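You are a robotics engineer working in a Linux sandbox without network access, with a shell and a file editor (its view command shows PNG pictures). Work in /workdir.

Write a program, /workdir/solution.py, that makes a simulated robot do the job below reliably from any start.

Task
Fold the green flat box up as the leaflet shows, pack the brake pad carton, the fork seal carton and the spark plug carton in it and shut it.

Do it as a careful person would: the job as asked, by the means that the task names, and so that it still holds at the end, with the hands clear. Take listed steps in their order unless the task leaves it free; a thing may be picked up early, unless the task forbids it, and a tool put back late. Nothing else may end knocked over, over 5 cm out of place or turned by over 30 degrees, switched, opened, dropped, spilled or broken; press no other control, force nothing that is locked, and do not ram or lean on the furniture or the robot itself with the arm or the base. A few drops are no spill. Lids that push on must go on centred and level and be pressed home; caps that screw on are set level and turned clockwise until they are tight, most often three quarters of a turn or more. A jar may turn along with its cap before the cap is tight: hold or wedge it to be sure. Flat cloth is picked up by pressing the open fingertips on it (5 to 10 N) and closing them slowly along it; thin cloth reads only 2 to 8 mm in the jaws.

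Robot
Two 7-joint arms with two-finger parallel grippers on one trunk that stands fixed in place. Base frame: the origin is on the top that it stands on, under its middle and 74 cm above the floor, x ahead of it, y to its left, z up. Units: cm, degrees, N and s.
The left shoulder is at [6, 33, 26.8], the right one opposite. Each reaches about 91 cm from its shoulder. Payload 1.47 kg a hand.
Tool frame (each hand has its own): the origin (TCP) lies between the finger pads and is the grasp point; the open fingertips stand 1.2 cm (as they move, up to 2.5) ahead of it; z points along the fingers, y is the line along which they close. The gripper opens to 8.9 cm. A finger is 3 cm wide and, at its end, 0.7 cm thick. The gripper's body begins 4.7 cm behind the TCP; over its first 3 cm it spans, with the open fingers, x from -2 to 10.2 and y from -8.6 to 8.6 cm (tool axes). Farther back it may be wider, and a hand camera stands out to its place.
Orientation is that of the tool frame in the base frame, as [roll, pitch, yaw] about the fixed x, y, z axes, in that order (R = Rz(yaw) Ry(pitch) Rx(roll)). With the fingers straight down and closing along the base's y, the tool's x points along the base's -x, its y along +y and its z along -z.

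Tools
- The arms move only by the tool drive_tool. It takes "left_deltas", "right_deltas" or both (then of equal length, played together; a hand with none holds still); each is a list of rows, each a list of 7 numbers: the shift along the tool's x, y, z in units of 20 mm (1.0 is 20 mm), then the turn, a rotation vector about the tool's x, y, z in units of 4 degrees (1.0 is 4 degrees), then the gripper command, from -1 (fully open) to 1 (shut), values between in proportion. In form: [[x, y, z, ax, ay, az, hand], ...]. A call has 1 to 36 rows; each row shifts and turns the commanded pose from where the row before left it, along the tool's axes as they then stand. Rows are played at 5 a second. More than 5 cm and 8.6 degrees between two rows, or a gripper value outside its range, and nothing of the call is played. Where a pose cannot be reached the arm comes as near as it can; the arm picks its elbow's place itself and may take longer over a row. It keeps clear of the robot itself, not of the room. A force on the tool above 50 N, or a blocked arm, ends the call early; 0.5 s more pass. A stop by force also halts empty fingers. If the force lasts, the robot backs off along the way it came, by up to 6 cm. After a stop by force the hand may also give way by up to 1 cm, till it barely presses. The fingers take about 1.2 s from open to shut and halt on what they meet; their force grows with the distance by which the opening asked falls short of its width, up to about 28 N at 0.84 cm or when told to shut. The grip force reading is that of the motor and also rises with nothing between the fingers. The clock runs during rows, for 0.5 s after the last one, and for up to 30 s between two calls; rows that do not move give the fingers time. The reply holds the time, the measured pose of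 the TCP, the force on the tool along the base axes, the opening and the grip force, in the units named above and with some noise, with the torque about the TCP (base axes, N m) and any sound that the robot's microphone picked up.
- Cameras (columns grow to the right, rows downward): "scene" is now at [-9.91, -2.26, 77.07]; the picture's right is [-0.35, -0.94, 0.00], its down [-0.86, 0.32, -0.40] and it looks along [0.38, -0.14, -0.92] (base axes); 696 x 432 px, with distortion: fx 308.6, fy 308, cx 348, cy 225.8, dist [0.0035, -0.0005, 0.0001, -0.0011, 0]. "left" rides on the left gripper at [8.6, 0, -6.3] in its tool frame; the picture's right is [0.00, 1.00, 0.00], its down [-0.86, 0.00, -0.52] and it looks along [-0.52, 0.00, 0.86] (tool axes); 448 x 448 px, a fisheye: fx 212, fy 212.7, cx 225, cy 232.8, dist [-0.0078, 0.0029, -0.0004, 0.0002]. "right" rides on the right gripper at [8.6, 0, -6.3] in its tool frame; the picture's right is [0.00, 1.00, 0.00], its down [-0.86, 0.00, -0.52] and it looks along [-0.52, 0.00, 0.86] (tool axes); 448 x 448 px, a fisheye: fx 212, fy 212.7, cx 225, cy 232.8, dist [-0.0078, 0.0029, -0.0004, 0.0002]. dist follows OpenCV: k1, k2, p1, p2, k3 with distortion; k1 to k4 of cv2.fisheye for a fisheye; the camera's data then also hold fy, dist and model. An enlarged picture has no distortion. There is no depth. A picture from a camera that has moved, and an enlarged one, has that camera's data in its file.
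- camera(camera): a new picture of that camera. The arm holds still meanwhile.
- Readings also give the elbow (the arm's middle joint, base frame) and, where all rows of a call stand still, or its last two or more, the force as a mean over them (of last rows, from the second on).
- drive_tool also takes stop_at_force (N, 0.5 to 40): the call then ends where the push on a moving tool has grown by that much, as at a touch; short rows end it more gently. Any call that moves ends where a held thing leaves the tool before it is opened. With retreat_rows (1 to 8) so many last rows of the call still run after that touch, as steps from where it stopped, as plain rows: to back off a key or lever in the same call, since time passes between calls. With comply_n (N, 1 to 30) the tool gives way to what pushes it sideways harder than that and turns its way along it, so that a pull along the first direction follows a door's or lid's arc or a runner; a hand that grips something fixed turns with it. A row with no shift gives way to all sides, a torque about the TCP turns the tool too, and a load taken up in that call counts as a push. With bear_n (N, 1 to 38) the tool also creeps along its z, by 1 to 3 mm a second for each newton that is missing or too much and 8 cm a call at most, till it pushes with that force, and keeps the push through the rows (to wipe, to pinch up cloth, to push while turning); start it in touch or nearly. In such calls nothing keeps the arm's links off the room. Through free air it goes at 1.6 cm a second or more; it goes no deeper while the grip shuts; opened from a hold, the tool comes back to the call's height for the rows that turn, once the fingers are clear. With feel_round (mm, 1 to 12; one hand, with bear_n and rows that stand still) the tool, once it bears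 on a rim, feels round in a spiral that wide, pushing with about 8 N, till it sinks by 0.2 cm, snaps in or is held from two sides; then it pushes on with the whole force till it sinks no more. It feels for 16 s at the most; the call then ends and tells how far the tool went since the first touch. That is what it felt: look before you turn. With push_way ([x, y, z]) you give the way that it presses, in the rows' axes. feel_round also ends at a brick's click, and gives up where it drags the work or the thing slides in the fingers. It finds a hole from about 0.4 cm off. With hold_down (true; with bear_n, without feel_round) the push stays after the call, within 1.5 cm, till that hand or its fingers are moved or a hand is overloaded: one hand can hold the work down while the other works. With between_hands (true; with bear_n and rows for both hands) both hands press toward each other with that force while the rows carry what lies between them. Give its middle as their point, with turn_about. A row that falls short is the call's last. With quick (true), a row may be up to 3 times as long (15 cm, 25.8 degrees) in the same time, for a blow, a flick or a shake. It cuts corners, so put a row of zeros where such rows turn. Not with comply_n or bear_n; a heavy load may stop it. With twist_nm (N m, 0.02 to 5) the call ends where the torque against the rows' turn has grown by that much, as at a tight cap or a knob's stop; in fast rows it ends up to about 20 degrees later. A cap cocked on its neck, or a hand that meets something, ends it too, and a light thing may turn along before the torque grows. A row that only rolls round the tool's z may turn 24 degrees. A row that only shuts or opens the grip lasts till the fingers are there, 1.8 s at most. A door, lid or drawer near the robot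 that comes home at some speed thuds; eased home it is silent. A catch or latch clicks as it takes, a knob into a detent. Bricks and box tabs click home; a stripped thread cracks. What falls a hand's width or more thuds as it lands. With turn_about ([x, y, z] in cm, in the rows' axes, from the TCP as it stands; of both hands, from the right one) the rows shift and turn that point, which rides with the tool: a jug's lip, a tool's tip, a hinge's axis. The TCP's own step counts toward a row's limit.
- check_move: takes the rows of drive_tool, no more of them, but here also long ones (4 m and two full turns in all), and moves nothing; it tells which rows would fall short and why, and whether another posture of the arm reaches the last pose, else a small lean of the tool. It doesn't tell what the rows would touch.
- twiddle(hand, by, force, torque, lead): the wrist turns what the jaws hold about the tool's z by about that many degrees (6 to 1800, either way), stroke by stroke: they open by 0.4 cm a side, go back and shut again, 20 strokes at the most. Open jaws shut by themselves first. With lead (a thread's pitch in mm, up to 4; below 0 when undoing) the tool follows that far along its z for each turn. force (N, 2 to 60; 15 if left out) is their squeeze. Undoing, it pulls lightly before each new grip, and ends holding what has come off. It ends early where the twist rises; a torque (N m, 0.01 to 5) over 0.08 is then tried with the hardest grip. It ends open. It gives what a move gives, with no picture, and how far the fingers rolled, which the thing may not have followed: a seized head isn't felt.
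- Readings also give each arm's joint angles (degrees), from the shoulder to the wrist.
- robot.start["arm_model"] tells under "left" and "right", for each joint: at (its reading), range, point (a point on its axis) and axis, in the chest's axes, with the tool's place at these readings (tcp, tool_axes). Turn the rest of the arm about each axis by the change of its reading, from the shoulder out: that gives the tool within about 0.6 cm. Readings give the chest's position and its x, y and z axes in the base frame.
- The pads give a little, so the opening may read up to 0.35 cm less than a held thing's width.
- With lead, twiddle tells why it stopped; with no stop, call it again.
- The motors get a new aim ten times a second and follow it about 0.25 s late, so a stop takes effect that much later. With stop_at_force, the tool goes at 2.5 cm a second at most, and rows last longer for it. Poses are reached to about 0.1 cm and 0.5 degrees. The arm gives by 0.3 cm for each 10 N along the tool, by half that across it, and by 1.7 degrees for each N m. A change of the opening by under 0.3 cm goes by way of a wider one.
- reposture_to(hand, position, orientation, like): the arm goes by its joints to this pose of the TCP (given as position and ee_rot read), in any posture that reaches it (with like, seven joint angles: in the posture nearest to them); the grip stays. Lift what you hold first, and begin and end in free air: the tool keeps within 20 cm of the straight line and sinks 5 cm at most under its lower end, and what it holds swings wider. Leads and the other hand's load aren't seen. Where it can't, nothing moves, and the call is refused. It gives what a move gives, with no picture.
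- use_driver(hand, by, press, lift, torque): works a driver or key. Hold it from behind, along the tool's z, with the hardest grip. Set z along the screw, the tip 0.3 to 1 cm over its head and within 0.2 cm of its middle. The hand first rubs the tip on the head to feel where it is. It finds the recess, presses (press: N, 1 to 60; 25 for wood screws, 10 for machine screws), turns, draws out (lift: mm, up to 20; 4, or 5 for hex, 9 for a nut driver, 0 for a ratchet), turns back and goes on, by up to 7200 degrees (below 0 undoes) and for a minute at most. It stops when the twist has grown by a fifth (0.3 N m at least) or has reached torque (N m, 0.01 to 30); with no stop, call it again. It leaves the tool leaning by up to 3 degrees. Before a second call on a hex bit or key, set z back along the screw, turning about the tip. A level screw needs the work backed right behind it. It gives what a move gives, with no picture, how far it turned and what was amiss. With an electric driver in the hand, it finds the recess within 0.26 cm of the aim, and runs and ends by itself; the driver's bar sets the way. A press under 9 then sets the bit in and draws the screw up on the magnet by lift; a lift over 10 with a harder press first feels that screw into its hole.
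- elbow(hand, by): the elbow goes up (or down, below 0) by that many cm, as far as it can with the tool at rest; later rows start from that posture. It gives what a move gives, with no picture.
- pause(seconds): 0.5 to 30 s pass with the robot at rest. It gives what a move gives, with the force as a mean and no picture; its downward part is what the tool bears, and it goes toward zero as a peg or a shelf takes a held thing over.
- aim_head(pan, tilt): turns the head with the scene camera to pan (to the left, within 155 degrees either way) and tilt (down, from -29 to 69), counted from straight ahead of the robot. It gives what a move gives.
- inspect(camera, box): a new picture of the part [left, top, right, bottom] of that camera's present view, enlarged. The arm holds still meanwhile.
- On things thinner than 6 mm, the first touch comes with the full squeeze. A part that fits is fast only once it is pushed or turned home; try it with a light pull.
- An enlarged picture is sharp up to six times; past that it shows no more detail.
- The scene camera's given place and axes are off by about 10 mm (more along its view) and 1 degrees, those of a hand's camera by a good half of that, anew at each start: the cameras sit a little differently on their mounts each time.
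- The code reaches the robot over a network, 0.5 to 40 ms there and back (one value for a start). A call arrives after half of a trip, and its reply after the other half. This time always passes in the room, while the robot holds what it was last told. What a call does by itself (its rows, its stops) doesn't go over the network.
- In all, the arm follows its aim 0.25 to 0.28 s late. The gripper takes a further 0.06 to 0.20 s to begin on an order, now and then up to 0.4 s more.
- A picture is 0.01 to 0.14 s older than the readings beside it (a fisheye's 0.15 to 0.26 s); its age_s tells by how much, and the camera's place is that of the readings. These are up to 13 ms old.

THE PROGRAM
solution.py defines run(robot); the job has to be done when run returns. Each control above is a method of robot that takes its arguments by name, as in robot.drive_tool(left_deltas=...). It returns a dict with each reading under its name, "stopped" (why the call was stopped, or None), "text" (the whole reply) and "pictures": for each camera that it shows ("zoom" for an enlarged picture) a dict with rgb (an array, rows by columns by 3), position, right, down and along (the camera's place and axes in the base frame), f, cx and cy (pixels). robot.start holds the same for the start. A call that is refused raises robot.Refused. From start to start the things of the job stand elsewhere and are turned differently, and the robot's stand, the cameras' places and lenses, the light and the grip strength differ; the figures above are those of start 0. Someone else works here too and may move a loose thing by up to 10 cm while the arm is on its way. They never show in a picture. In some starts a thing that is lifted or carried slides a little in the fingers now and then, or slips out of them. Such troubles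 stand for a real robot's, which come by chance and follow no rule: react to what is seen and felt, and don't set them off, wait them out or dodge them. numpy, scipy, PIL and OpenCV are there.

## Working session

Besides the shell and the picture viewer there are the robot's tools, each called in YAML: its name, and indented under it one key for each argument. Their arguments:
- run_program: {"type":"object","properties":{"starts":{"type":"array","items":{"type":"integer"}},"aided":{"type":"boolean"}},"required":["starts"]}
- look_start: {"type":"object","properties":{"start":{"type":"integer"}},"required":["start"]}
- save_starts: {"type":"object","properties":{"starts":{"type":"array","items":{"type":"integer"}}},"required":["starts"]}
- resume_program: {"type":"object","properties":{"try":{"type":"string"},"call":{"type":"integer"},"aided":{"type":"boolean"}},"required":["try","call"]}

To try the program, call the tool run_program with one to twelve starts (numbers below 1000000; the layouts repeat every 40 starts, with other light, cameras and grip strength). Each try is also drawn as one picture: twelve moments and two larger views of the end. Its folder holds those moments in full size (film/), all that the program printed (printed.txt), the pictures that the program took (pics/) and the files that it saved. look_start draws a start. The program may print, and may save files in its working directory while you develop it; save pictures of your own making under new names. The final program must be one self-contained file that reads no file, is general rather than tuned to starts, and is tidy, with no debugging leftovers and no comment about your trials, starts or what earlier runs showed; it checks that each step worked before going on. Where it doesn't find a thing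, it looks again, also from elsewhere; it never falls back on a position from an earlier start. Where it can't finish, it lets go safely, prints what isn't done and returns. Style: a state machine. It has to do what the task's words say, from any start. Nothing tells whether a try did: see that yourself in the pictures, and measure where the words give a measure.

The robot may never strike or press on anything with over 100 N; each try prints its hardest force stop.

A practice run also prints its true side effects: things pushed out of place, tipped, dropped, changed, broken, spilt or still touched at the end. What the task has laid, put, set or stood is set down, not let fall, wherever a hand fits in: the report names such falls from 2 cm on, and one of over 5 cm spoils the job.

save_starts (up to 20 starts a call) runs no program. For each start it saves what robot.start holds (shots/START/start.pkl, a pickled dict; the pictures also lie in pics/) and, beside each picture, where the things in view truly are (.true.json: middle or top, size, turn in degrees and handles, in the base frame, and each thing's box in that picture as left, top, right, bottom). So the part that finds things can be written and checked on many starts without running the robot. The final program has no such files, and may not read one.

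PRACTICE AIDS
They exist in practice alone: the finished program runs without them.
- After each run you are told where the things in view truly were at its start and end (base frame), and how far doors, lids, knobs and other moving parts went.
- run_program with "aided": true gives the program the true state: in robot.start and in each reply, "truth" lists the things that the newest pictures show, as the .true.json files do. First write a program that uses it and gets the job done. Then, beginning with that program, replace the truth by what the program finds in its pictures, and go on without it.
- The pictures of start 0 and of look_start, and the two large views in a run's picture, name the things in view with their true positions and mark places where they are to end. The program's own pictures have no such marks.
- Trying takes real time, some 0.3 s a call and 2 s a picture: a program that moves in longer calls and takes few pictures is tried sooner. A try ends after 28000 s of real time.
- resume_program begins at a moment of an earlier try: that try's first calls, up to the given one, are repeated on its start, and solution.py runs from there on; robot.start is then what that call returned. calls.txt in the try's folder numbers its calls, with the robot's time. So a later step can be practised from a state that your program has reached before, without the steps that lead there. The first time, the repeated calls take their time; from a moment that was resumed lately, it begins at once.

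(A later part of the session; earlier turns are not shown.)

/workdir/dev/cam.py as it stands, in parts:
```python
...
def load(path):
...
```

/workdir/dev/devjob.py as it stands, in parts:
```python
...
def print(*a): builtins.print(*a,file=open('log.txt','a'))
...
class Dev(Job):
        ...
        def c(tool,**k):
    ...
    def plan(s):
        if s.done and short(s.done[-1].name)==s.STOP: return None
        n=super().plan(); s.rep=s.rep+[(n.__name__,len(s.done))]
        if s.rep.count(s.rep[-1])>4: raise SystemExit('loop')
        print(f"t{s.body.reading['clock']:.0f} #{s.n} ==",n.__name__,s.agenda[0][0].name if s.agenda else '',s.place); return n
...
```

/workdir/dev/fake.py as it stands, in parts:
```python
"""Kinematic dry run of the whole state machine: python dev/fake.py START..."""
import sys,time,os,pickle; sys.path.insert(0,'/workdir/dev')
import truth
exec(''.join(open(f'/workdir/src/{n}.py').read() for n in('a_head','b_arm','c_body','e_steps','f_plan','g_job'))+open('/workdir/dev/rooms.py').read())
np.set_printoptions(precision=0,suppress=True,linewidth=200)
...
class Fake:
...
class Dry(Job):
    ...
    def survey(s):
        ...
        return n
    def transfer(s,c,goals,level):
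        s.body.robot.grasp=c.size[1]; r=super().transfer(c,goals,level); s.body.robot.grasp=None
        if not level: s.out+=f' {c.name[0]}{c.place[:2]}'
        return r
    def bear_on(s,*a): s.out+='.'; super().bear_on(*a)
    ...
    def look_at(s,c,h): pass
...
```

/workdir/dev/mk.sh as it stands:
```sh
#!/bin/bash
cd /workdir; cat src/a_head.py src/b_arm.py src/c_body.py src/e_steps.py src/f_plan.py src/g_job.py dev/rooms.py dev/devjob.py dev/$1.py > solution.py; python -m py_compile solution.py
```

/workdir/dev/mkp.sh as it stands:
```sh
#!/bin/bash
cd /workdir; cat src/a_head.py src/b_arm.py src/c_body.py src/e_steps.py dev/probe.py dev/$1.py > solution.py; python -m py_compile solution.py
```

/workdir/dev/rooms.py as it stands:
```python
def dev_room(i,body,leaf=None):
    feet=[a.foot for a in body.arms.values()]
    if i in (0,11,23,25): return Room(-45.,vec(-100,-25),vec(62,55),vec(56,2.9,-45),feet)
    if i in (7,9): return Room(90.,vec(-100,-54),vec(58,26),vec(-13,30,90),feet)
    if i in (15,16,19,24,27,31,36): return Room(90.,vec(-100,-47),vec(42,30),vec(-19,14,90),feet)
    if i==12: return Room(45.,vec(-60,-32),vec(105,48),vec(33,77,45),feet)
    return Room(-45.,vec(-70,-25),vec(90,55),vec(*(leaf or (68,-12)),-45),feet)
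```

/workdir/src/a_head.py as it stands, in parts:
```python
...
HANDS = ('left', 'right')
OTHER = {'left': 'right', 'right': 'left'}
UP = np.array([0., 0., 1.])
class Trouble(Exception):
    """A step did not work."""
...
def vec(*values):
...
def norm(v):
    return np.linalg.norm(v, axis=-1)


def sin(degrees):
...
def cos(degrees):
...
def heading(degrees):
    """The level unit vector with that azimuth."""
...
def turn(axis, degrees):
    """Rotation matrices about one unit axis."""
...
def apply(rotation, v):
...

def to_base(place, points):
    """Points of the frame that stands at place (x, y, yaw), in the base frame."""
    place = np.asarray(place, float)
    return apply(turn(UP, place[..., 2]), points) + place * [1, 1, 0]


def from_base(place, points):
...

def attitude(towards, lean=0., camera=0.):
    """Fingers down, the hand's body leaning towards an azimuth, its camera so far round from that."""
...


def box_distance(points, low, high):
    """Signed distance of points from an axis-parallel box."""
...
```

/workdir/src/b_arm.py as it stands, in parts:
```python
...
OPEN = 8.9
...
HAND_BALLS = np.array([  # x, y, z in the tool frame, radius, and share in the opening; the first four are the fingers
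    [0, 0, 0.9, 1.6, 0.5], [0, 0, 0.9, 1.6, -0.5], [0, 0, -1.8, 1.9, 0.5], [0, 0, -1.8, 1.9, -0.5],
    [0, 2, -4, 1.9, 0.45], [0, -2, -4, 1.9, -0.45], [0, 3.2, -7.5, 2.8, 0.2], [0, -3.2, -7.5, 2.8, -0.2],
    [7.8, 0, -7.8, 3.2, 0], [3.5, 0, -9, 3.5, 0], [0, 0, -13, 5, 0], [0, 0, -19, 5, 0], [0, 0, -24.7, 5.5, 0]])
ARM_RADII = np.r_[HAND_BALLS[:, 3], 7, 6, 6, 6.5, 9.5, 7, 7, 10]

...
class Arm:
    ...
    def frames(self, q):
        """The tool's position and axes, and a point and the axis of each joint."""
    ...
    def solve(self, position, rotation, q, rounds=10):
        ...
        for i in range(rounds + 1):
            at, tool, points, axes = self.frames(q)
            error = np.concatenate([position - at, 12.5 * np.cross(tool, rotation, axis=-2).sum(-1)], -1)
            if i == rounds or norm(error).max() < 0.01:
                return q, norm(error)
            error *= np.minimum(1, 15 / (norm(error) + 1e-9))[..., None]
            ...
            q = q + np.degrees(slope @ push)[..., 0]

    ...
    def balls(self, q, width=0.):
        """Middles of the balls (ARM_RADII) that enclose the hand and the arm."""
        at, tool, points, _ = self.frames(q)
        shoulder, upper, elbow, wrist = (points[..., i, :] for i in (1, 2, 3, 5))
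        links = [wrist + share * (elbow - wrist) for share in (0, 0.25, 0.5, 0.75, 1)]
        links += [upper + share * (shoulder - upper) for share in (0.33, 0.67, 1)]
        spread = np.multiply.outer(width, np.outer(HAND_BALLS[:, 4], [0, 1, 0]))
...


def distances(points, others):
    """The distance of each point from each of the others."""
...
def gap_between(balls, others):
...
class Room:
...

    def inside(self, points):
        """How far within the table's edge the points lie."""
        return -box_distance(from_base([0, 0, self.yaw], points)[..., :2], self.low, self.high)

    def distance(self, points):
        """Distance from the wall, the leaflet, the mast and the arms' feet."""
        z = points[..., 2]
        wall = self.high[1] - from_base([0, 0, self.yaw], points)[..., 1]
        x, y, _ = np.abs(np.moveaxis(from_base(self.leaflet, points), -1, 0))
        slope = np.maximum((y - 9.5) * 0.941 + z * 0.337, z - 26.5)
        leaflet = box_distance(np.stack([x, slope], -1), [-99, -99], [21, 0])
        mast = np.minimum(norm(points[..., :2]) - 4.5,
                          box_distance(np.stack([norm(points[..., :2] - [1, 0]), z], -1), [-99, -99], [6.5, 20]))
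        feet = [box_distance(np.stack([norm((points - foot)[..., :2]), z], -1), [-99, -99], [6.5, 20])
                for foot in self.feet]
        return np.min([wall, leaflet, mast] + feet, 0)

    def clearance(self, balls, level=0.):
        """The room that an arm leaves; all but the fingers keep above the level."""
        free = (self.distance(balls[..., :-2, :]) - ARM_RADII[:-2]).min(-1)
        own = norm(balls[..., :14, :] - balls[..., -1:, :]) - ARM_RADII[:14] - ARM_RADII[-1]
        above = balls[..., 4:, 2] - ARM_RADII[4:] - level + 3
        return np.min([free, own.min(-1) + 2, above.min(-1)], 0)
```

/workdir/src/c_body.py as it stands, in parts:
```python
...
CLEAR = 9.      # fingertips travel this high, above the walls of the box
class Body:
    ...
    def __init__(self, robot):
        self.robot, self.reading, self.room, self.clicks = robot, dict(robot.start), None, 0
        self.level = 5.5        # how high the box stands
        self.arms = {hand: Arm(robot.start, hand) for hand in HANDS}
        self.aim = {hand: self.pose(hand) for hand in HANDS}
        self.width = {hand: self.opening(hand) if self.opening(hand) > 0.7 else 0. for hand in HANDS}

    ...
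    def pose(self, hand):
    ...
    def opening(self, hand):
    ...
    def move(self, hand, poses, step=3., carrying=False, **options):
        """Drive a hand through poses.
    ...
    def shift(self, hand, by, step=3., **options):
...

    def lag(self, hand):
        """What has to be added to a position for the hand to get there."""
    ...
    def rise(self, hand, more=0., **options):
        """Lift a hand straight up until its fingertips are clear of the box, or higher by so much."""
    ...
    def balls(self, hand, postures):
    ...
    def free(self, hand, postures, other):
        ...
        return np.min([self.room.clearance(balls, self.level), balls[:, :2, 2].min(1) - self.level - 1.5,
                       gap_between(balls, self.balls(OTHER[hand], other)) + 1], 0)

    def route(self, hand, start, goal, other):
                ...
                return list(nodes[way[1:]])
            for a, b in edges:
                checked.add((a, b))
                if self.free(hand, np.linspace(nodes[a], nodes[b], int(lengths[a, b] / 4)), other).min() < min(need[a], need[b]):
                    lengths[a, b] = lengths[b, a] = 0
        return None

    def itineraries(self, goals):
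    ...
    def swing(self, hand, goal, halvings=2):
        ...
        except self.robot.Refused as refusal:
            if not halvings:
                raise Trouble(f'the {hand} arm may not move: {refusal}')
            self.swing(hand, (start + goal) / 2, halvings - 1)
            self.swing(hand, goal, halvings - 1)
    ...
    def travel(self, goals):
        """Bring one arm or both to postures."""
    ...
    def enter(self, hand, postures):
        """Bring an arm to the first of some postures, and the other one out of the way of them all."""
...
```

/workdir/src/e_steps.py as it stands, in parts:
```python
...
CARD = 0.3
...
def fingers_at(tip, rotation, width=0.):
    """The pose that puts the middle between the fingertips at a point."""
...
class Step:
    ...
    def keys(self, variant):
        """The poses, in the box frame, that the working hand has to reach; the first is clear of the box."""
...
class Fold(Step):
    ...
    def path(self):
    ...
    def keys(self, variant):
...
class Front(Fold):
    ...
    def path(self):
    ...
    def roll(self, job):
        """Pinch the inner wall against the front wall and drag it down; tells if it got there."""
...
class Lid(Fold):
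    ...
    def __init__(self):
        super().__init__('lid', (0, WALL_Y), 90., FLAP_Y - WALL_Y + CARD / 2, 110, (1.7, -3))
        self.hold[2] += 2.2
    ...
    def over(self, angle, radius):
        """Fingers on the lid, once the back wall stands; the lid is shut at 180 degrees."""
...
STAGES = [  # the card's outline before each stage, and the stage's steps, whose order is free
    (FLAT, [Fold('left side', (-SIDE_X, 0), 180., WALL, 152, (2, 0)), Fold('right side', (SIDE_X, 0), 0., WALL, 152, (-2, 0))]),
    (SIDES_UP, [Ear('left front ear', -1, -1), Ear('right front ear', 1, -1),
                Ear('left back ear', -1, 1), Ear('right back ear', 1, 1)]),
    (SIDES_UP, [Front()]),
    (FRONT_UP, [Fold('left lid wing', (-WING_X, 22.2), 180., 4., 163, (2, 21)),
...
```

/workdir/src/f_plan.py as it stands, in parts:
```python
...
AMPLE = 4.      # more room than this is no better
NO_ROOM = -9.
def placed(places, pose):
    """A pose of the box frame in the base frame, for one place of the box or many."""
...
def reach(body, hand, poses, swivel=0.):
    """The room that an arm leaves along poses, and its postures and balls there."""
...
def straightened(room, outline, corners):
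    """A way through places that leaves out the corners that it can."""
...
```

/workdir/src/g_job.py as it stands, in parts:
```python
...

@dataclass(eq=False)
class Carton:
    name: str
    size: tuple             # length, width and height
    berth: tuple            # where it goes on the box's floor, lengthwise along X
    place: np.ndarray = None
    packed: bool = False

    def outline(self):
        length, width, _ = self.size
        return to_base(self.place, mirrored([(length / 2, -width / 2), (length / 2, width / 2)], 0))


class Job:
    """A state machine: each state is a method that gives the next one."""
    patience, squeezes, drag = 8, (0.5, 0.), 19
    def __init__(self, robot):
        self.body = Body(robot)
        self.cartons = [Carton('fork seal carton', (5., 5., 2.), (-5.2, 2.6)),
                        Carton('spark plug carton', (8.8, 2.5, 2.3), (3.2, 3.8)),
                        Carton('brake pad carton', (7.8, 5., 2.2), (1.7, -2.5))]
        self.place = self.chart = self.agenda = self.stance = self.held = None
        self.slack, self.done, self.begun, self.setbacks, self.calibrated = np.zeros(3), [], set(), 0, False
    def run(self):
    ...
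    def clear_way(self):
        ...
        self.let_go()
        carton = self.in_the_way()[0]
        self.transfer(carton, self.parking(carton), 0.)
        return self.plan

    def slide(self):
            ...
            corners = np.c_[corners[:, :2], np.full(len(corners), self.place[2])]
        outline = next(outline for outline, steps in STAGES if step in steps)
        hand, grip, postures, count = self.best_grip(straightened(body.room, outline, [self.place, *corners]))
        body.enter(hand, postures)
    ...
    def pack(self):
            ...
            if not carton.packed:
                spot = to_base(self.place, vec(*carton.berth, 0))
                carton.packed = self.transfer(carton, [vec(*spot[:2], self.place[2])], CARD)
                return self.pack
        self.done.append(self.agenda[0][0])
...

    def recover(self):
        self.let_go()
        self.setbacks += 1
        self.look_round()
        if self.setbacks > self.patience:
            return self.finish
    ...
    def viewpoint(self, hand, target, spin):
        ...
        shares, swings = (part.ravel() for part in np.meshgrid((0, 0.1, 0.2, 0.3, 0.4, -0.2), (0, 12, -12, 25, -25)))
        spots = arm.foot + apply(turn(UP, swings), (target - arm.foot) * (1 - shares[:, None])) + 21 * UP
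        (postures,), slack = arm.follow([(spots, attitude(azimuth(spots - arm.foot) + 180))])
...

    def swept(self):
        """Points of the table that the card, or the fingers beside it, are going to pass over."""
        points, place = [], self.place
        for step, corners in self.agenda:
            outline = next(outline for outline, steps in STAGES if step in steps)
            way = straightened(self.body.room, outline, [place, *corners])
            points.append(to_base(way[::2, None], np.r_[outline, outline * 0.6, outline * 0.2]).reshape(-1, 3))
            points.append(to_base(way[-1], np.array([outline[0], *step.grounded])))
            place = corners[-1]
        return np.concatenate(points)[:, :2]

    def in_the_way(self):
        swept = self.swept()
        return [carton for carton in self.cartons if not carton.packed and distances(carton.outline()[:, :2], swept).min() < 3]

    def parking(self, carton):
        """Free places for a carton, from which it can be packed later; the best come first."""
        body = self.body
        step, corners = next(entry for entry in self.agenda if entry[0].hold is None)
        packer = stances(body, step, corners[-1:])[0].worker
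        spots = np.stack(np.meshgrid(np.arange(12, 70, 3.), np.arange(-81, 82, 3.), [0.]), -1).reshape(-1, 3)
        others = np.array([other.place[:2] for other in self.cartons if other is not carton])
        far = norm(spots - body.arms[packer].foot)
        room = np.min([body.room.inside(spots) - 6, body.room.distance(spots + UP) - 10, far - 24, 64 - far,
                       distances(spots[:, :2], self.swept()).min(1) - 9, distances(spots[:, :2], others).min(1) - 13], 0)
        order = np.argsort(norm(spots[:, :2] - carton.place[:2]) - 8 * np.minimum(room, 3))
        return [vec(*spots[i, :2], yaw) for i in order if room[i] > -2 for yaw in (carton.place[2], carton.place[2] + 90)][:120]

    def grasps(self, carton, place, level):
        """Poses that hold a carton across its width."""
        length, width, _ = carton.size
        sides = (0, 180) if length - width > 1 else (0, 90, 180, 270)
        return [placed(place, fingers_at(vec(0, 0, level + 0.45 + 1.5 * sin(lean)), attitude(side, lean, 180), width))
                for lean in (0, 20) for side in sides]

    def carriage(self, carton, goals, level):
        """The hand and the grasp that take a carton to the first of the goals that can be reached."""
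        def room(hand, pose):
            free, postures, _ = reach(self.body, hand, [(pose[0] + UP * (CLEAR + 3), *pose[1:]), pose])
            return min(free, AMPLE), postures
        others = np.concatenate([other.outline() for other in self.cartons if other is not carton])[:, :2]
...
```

```bash
cd /workdir; export OMP_NUM_THREADS=1; python - <<'E'
def sub(p,pairs):
    s=open(p).read()
    for a,b in pairs:
        assert s.count(a)==1,(p,a,s.count(a)); s=s.replace(a,b)
    open(p,'w').write(s)
sub('src/b_arm.py',[
("""[7.8, 0, -7.8, 3.2, 0], [3.5, 0, -9, 3.5, 0], [0, 0, -13, 5, 0], [0, 0, -19, 5, 0], [0, 0, -24.7, 5.5, 0]])
ARM_RADII = np.r_[HAND_BALLS[:, 3], 7, 6, 6, 6.5, 9.5, 7, 7, 10]""",
"""[7.8, 0, -7.8, 3.2, 0], [3.5, 0, -9, 3.5, 0], [-3.5, 0, -12, 3.2, 0], [0, 0, -13, 5, 0], [0, 0, -19, 5, 0],
    [0, 0, -24.7, 5.5, 0]])
ARM_RADII = np.r_[HAND_BALLS[:, 3], 7, 7, 5.5, 6.5, 10, 7, 7, 10]"""),
("""        at, tool, points, _ = self.frames(q)
        shoulder, upper, elbow, wrist = (points[..., i, :] for i in (1, 2, 3, 5))
        links = [wrist + share * (elbow - wrist) for share in (0, 0.25, 0.5, 0.75, 1)]
""","""        at, tool, points, axes = self.frames(q)
        shoulder, upper, elbow, wrist = (points[..., i, :] for i in (1, 2, 3, 5))
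        links = [wrist - back * self.sense * axes[..., 4, :] for back in (0, 9, 18, 27)] + [elbow]
"""),
('''        """Distance from the wall, the leaflet, the mast and the arms' feet."""
        z = points[..., 2]
        wall = self.high[1] - from_base([0, 0, self.yaw], points)[..., 1]
''','''        """Distance from the wall with its window sill, the leaflet, the mast and the arms' feet."""
        z = points[..., 2]
        wall = self.high[1] - from_base([0, 0, self.yaw], points)[..., 1]
        sill = box_distance(np.stack([wall, z], -1), [-99, 29], [6.5, 46])
'''),
("return np.min([wall, leaflet, mast] + feet, 0)","return np.min([wall, sill, leaflet, mast] + feet, 0)"),
("""        own = norm(balls[..., :14, :] - balls[..., -1:, :]) - ARM_RADII[:14] - ARM_RADII[-1]
""","""        own = norm(balls[..., :-7, :] - balls[..., -1:, :]) - ARM_RADII[:-7] - ARM_RADII[-1]
""")])
sub('src/c_body.py',[
("""                       gap_between(balls, self.balls(OTHER[hand], other)) + 1], 0)""","""                       gap_between(balls, self.balls(OTHER[hand], other)) - self.shyness], 0)"""),
("""        self.level = 5.5        # how high the box stands
""","""        self.level = 5.5        # how high the box stands
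        self.shyness = 2.       # the arms pass each other with this much more room than other things
"""),
("""            for a, b in edges:
                checked.add((a, b))
                if self.free(hand, np.linspace(nodes[a], nodes[b], int(lengths[a, b] / 4)), other).min() < min(need[a], need[b]):
                    lengths[a, b] = lengths[b, a] = 0
""","""            for a, b in edges:
                checked |= {(a, b), (b, a)}
                free = self.free(hand, np.linspace(nodes[a], nodes[b], int(lengths[a, b] / 4)), other)
                tight = (np.maximum(3.5 - free, 0) ** 2).sum()
                lengths[a, b] = lengths[b, a] = (lengths[a, b] + tight) * (free.min() >= min(need[a], need[b]))
"""),
("""            if not halvings:
                raise""","""            if not halvings:
                self.shyness = min(self.shyness + 1.5, 6.5)
                raise""")])
s=open('src/g_job.py').read()
a=s.index('    def swept(self)')
s=s[:a]+'''    def swept(self):
        """Points of the table that the card, or a hand beside it, is going to pass over."""
        points, place = [], self.place
        for step, corners in self.agenda:
            outline = outline_before(step)
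            way = straightened(self.body.room, outline, [place, *corners])
            points.append(to_base(way[::2, None], np.r_[outline, outline * 0.6, outline * 0.2]).reshape(-1, 3))
            points.append(to_base(way[-1], np.array([position - back * rotation[:, 2] for variant in step.variants
                                                     for position, rotation, _ in step.keys(variant) for back in (-3, 6)])))
            place = corners[-1]
        return np.concatenate(points)[:, :2]

    def in_the_way(self):
        swept = self.swept()
        return [carton for carton in self.cartons if not carton.packed and distances(carton.outline()[:, :2], swept).min() < 3]

    def grasp_room(self, hand, carton, places, level, lean):
        """The room that an arm has to hold a carton at places, and its postures above and at them."""
        position, rotation, width = placed(places, carton.grasp(level, lean))
        room, postures, _ = reach(self.body, hand, [(position + UP * CLEAR, rotation, width), (position, rotation, width)])
        return np.minimum(room, AMPLE) - lean / 20, postures

    def berths(self, carton, place):
        """The two ways in which a carton can lie at its berth."""
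        spot = to_base(place, vec(*carton.berth, 0))
        return np.array([[*spot[:2], place[2] + flip] for flip in (0, 180)])

    def parking(self, carton):
        """Free places for a carton, and their costs: near it and in reach of an arm that can pack it, if possible."""
        room, box = self.body.room, next(corners[-1] for step, corners in self.agenda if step.hold is None)
        spots = np.stack(np.meshgrid(np.arange(-21, 76, 3.), np.arange(-90, 91, 3.), [0.]), -1).reshape(-1, 3)
        others = np.array([other.place[:2] for other in self.cartons if other is not carton])
        free = np.min([room.inside(spots) - 5, room.distance(spots + UP) - 8,
                       distances(spots[:, :2], self.swept()).min(1) - 8, distances(spots[:, :2], others).min(1) - 12], 0)
        costs = norm(spots[:, :2] - carton.place[:2]) / 60 + np.maximum(2 - free, 0) / 2
        chosen = np.flatnonzero((free > -1) & (np.min([norm(spots - foot) for foot in room.feet], 0) < 72))
        places = np.concatenate([spots[chosen] + [0, 0, yaw] for yaw in range(0, 360, 45)])
        later = np.full(len(places), NO_ROOM)
        for hand, lean in itertools.product(HANDS, LEANS):
            inside = self.grasp_room(hand, carton, self.berths(carton, box), CARD, lean)[0].max()
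            if inside > 0:
                here = self.grasp_room(hand, carton, places, 0, lean)[0]
                later = np.maximum(later, np.minimum(inside, np.maximum(here, np.roll(here, len(places) // 2))))
        return places, np.tile(costs[chosen], 8) + np.clip(2.5 - later, 0, 3) + 3 * (later < 0)

    def carriage(self, carton, goals, costs, level):
        """The best way to take a carton to one of the goals, or None."""
        others = np.concatenate([other.outline() for other in self.cartons if other is not carton])[:, :2]
        places = carton.place + np.outer(np.arange(0, 360, carton.symmetry), UP)
        fingers = to_base(places[:, None], np.outer([-1, 1], [0, carton.size[1] / 2 + 1.5, 0]))[..., :2]
        spare = 2 * distances(fingers, others).min((1, 2)) - 2
        best, merit = None, -np.inf
        for hand, lean in itertools.product(HANDS, LEANS):
            picks, starts = self.grasp_room(hand, carton, places, CARD * carton.boxed, lean)
            i = np.minimum(picks, spare).argmax()
            if picks[i] < -1:
                continue
            drops, ends = self.grasp_room(hand, carton, goals, level, lean)
            merits = np.where(drops > -0.5, (np.minimum(picks[i], spare[i]) + drops) / 2 - costs, -np.inf)
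            k = merits.argmax()
            if merits[k] > merit:
                best, merit = Carriage(hand, lean, places[i, 2] - carton.place[2], starts[:, i], goals[k], ends[:, k], level), merits[k]
        return best

    def park(self, carton):
        places, costs = self.parking(carton)
        carriage = len(places) and self.carriage(carton, places, costs, 0.)
        if not carriage:
            raise Trouble(f'no arm can set the {carton.name} aside')
        self.transfer(carton, carriage)

    def transfer(self, carton, carriage):
        """Pick a carton up and set it down; tells whether it was still where it had been seen."""
        body, hand, width = self.body, carriage.hand, carton.size[1]
        body.enter(hand, np.r_[carriage.start, carriage.end])
        for height, allowed in ((3.5, 3), (0.6, 1.5)):
            known = carton.place
            self.look_at(carton, hand)
            if norm(carton.place[:2] - known[:2]) > allowed or abs(carton.place[2] - known[2]) > 20:
                return False
            position, rotation, _ = placed(carton.place + carriage.turned * UP, carton.grasp(CARD * carton.boxed, carriage.lean))
            body.move(hand, [(position + UP * 3.5, rotation, width + 2.8), (position + UP * height, None, None)])
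        body.move(hand, [(position + body.lag(hand), None, width + 1.4), (None, None, 0.)], carrying=True)
        if abs(body.opening(hand) - width) > 0.7:
            body.move(hand, [(None, None, min(body.opening(hand) + 1.5, OPEN))])
            raise Trouble(f'the {carton.name} is not in the fingers')
        self.load = carton, carriage
        body.rise(hand, carrying=True)
        body.travel({hand: carriage.end[0]})
        self.set_down()
        return True

    def set_down(self):
        """Lower the carton that a hand carries until it stands, and let go of it."""
        (carton, carriage), body = self.load, self.body
        hand, width = carriage.hand, carton.size[1]
        if body.opening(hand) < width - 0.7:
            self.load = None
            raise Trouble(f'the {carton.name} has slipped out')
        position, rotation, _ = placed(carriage.goal, carton.grasp(carriage.level, carriage.lean))
        body.move(hand, [(position + UP * 8, rotation, None), (position + UP * 1.6, None, None)], carrying=True)
        body.shift(hand, body.lag(hand) * [1, 1, 0])
        body.touch(hand, (position[2] - 0.3 - body.pose(hand)[0][2]) * UP, 4)
        body.move(hand, [(None, None, width + 0.8), (None, None, None)])
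        carton.place, self.load = carriage.goal, None
        body.rise(hand)
'''
open('src/g_job.py','w').write(s)
sub('src/g_job.py',[
("""    packed: bool = False

""","""    boxed: bool = False     # it lies on the box's floor
    packed: bool = False

    @property
    def symmetry(self):
        return 90 if self.size[0] == self.size[1] else 180

    def grasp(self, level, lean):
        \"\"\"The pose that holds the carton across its width, in its own frame.\"\"\"
        return fingers_at(vec(0, 0, level + 0.45 + 1.5 * sin(lean)), attitude(0, lean, 180), self.size[1])

"""),
("""class Job:
""","""@dataclass
class Carriage:
    \"\"\"How a carton is taken somewhere: the grasp, and the arm's postures above and at both ends.\"\"\"
    hand: str
    lean: float
    turned: float
    start: np.ndarray
    goal: np.ndarray
    end: np.ndarray
    level: float


class Job:
"""),
("@dataclass(eq=False)\nclass Carton","LEANS = 0, 22       # of a hand that holds a carton\n\n\n@dataclass(eq=False)\nclass Carton"),
("(-5.2, 2.6)","(-4.7, 2.)"),("(1.7, -2.5)","(2.7, -2.1)"),
("self.stance = self.held = None","self.stance = self.held = self.load = None"),
("""        carton = self.in_the_way()[0]
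        self.transfer(carton, self.parking(carton), 0.)
""","""        self.park(self.in_the_way()[0])
"""),
("""        outline = next(outline for outline, steps in STAGES if step in steps)
        hand,""","""        outline = outline_before(step)
        hand,"""),
("""                spot = to_base(self.place, vec(*carton.berth, 0))
                carton.packed = self.transfer(carton, [vec(*spot[:2], self.place[2])], CARD)
""","""                carriage = self.carriage(carton, self.berths(carton, self.place), 0, CARD)
                if carriage:
                    carton.packed = self.transfer(carton, carriage)
                else:
                    self.park(carton)
"""),
("""    def recover(self):
""","""    def recover(self):
        if self.load:
            self.body.travel({self.load[1].hand: self.load[1].end[0]})
            self.set_down()
"""),
])
sub('src/e_steps.py',[("110, (1.7, -3))","110, (2.7, -2.6))")])
open('src/e_steps.py','a').write('''
def outline_before(step):
    return next(outline for outline, steps in STAGES if step in steps)

''')
sub('src/c_body.py',[("""    def lag(self, hand):""","""    def touch(self, hand, by, force):
        \"\"\"Shift a hand slowly, but only until it meets something; tells if it did.\"\"\"
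        try:
            self.shift(hand, by, 0.25, stop_at_force=force)
        except Trouble:
            return True
        return False

    def lag(self, hand):""")])
sub('dev/fake.py',[("""    def transfer(s,c,goals,level):
        s.body.robot.grasp=c.size[1]; r=super().transfer(c,goals,level); s.body.robot.grasp=None
        if not level: s.out+=f' {c.name[0]}{c.place[:2]}'
""","""    def transfer(s,c,k):
        s.body.robot.grasp=c.size[1]; r=super().transfer(c,k); s.body.robot.grasp=None
        s.out+=f' {c.name[0]}:{k.hand[0]}'+('' if k.level else f'{c.place[:2]}')
""")])
sub('dev/rooms.py',[("vec(62,55)","vec(62,54)"),("vec(90,55)","vec(90,54)")])
E
rm /tmp/chart*.pkl; cat > /tmp/prof.py <<'E'
import sys; sys.path.insert(0,'/workdir/dev')
import fake, cProfile, pstats
from fake import *
r=Fake(25); j=Dry(r); j.i=25
cProfile.run('j.survey()','/tmp/p.out'); pstats.Stats('/tmp/p.out').sort_stats('tottime').print_stats(14)
print({s.name:int(np.isfinite(c).sum()) for s,c in j.chart.costs.items()})
E
(python /tmp/prof.py | tail -n 24 | cut -c1-400 & FIX=1 python dev/fake.py 8 33; wait)
```

```text
clear_way: the arms find no free way
start 8 [ 45. -57. -42.] chart 0s: f:r[21. 15.] s:r[-15.  -9.] | done 0 robot 46s calls 26 cpu 50s []

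         3158055 function calls (3158052 primitive calls) in 63.721 seconds

   Ordered by: internal time
   List reduced from 240 to 14 due to restriction <14>

   ncalls  tottime  percall  cumtime  percall filename:lineno(function)
     9195   12.468    0.001   20.693    0.002 <string>:123(frames)
    45564   11.241    0.000   11.241    0.000 {method 'reduce' of 'numpy.ufunc' objects}
     1629    6.300    0.004    6.302    0.004 <string>:64(apply)
     2146    4.341    0.002   12.341    0.006 <string>:84(box_distance)
    69414    4.185    0.000    6.577    0.000 <string>:56(turn)
      968    3.441    0.004   28.417    0.029 <string>:144(solve)
      680    2.285    0.003    2.706    0.004 <string>:182(distances)
      422    1.519    0.004   20.413    0.048 <string>:205(distance)
     1220    0.989    0.001    5.332    0.004 <string>:74(from_base)
      340    0.850    0.002    3.542    0.010 <string>:188(gap_between)


{'left side': 147, 'right side': 118, 'left front ear': 234, 'right front ear': 294, 'left back ear': 283, 'right back ear': 205, 'front wall': 77, 'left lid wing': 236, 'right lid wing': 189, 'lid flap': 228, 'cartons': 910, 'lid': 68}
start 33 [ 48. -65. -75.] chart 0s: f:r[39.  9.] s:r[21.  9.] b:r[30. 21.] ->[ 36. -42. -75.]. LS. RS. RFE RBE ->[  36.  -18. -135.] LFE. LBE. FW. RLW. ->[  39.  -18. -185.] LLW. LF C f:l s:r b:r L. | done 12 robot 629s calls 279 cpu 32s [('fold FW', 'right', -1.5, 11.9, 0.0, 26)]
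```

```bash
cd /workdir; export OMP_NUM_THREADS=1; cat > dev/ed.py <<'E'
def sub(p,pairs):
    p='/workdir/'+p; s=open(p).read()
    for a,b in pairs:
        assert s.count(a)==1,(p,a,s.count(a)); s=s.replace(a,b)
    open(p,'w').write(s)
def between(p,a,b,new):
    p='/workdir/'+p; s=open(p).read(); i=s.index(a); j=s.index(b,i) if b else len(s); open(p,'w').write(s[:i]+new+s[j:])
E
python - <<'E'
import sys; sys.path.insert(0,'dev'); from ed import *
sub('src/a_head.py',[("    return np.linalg.norm(v, axis=-1)","    return np.sqrt(np.einsum('...i,...i', v, v))")])
between('src/a_head.py','def to_base','def attitude','''def spun(points, degrees):
    """Points turned about the vertical."""
    x, y, z = np.moveaxis(points, -1, 0)
    return np.stack(np.broadcast_arrays(cos(degrees) * x - sin(degrees) * y, sin(degrees) * x + cos(degrees) * y, z), -1)


def to_base(place, points):
    """Points of the frame that stands at place (x, y, yaw), in the base frame."""
    place = np.asarray(place, float)
    return spun(points, place[..., 2]) + place * [1, 1, 0]


def from_base(place, points):
    place = np.asarray(place, float)
    return spun(points - place * [1, 1, 0], -place[..., 2])


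''')
between('src/a_head.py','def box_distance',None,'''def beyond(a, b):
    """The signed distance from a square corner, of points that lie so far outside its two sides."""
    return np.sqrt(np.maximum(a, 0) ** 2 + np.maximum(b, 0) ** 2) + np.minimum(np.maximum(a, b), 0)


''')
between('src/b_arm.py','    def inside(self','    def clearance','''    def inside(self, points):
        """How far within the table's edge the points lie."""
        x, y, _ = np.moveaxis(spun(points, -self.yaw), -1, 0)
        return -beyond(np.maximum(self.low[0] - x, x - self.high[0]), np.maximum(self.low[1] - y, y - self.high[1]))

    def distance(self, points):
        """Distance from the wall with its window sill, the leaflet, the mast and the arms' feet."""
        z = points[..., 2]
        wall = self.high[1] - points @ heading(self.yaw + 90.)
        x, y, _ = np.abs(np.moveaxis(from_base(self.leaflet, points), -1, 0))
        leaflet = beyond(x - 21, np.maximum((y - 9.5) * 0.941 + z * 0.337, z - 26.5))
        least = np.minimum(np.minimum(wall, beyond(wall - 6.5, np.abs(z - 37.5) - 8.5)), leaflet)
        for foot, radius, height in [(0 * UP, 4.5, 99), (vec(1, 0, 0), 6.5, 20)] + [(foot, 6.5, 20) for foot in self.feet]:
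            least = np.minimum(least, beyond(norm(points[..., :2] - foot[:2]) - radius, z - height))
        return least

''')
sub('src/g_job.py',[("np.arange(-21, 76, 3.)","np.arange(12, 76, 3.)"),("apply(turn(UP, swings), (target - arm.foot) * (1 - shares[:, None]))","spun((target - arm.foot) * (1 - shares[:, None]), swings)")])
E
grep -n "apply(\|box_distance" src/*.py; rm /tmp/chart*; (python /tmp/prof.py | tail -n 24 | cut -c1-200 | head -12 & FIX=1 python dev/fake.py 8; wait)
```

```text
src/a_head.py:64:def apply(rotation, v):
start 8 [ 45. -57. -42.] chart 0s: f:r[21. 15.] s:r[33. 27.] b:r[15.  3.] ->[ 33. -39. -42.]. RS. ->[ 33. -39. -62.] LS. RFE. LBE. ->[ 42. -27.  28.] LFE. RBE. FW. RLW. ->[ 39. -21.  -2.] LLW. LF. C f:r s:l b:r L. | done 12 robot 650s calls 294 cpu 25s [('fold LF', 'left', 11.2, -1.0, 0.0, 33)]

         3124494 function calls (3124491 primitive calls) in 44.712 seconds

   Ordered by: internal time
   List reduced from 240 to 14 due to restriction <14>

   ncalls  tottime  percall  cumtime  percall filename:lineno(function)
     9195   12.063    0.001   19.513    0.002 <string>:128(frames)
    67785    3.567    0.000    5.676    0.000 <string>:56(turn)
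      968    3.294    0.003   26.725    0.028 <string>:149(solve)
      422    3.040    0.007    7.004    0.017 <string>:211(distance)
```

```bash
cd /workdir; export OMP_NUM_THREADS=1 OPENBLAS_NUM_THREADS=1; python - <<'E'
import sys; sys.path.insert(0,'dev'); from ed import *
between('src/a_head.py','def apply','def spun','')
sub('dev/devjob.py',[("if s.rep.count(s.rep[-1])>4:","if s.rep.count(s.rep[-1])>7:")])
E
rm -rf /tmp/ticket_* /tmp/chart*; dev/mk.sh r1; (nohup nice -n 15 python dev/fake.py 1 11 15 9 23 0 19 24 2 3 4 5 > /tmp/f1.txt 2>&1 &); (nohup nice -n 15 python dev/fake.py 25 16 27 31 12 7 36 6 10 13 14 > /tmp/f2.txt 2>&1 &); sleep 3
```

```text
(no output)
```

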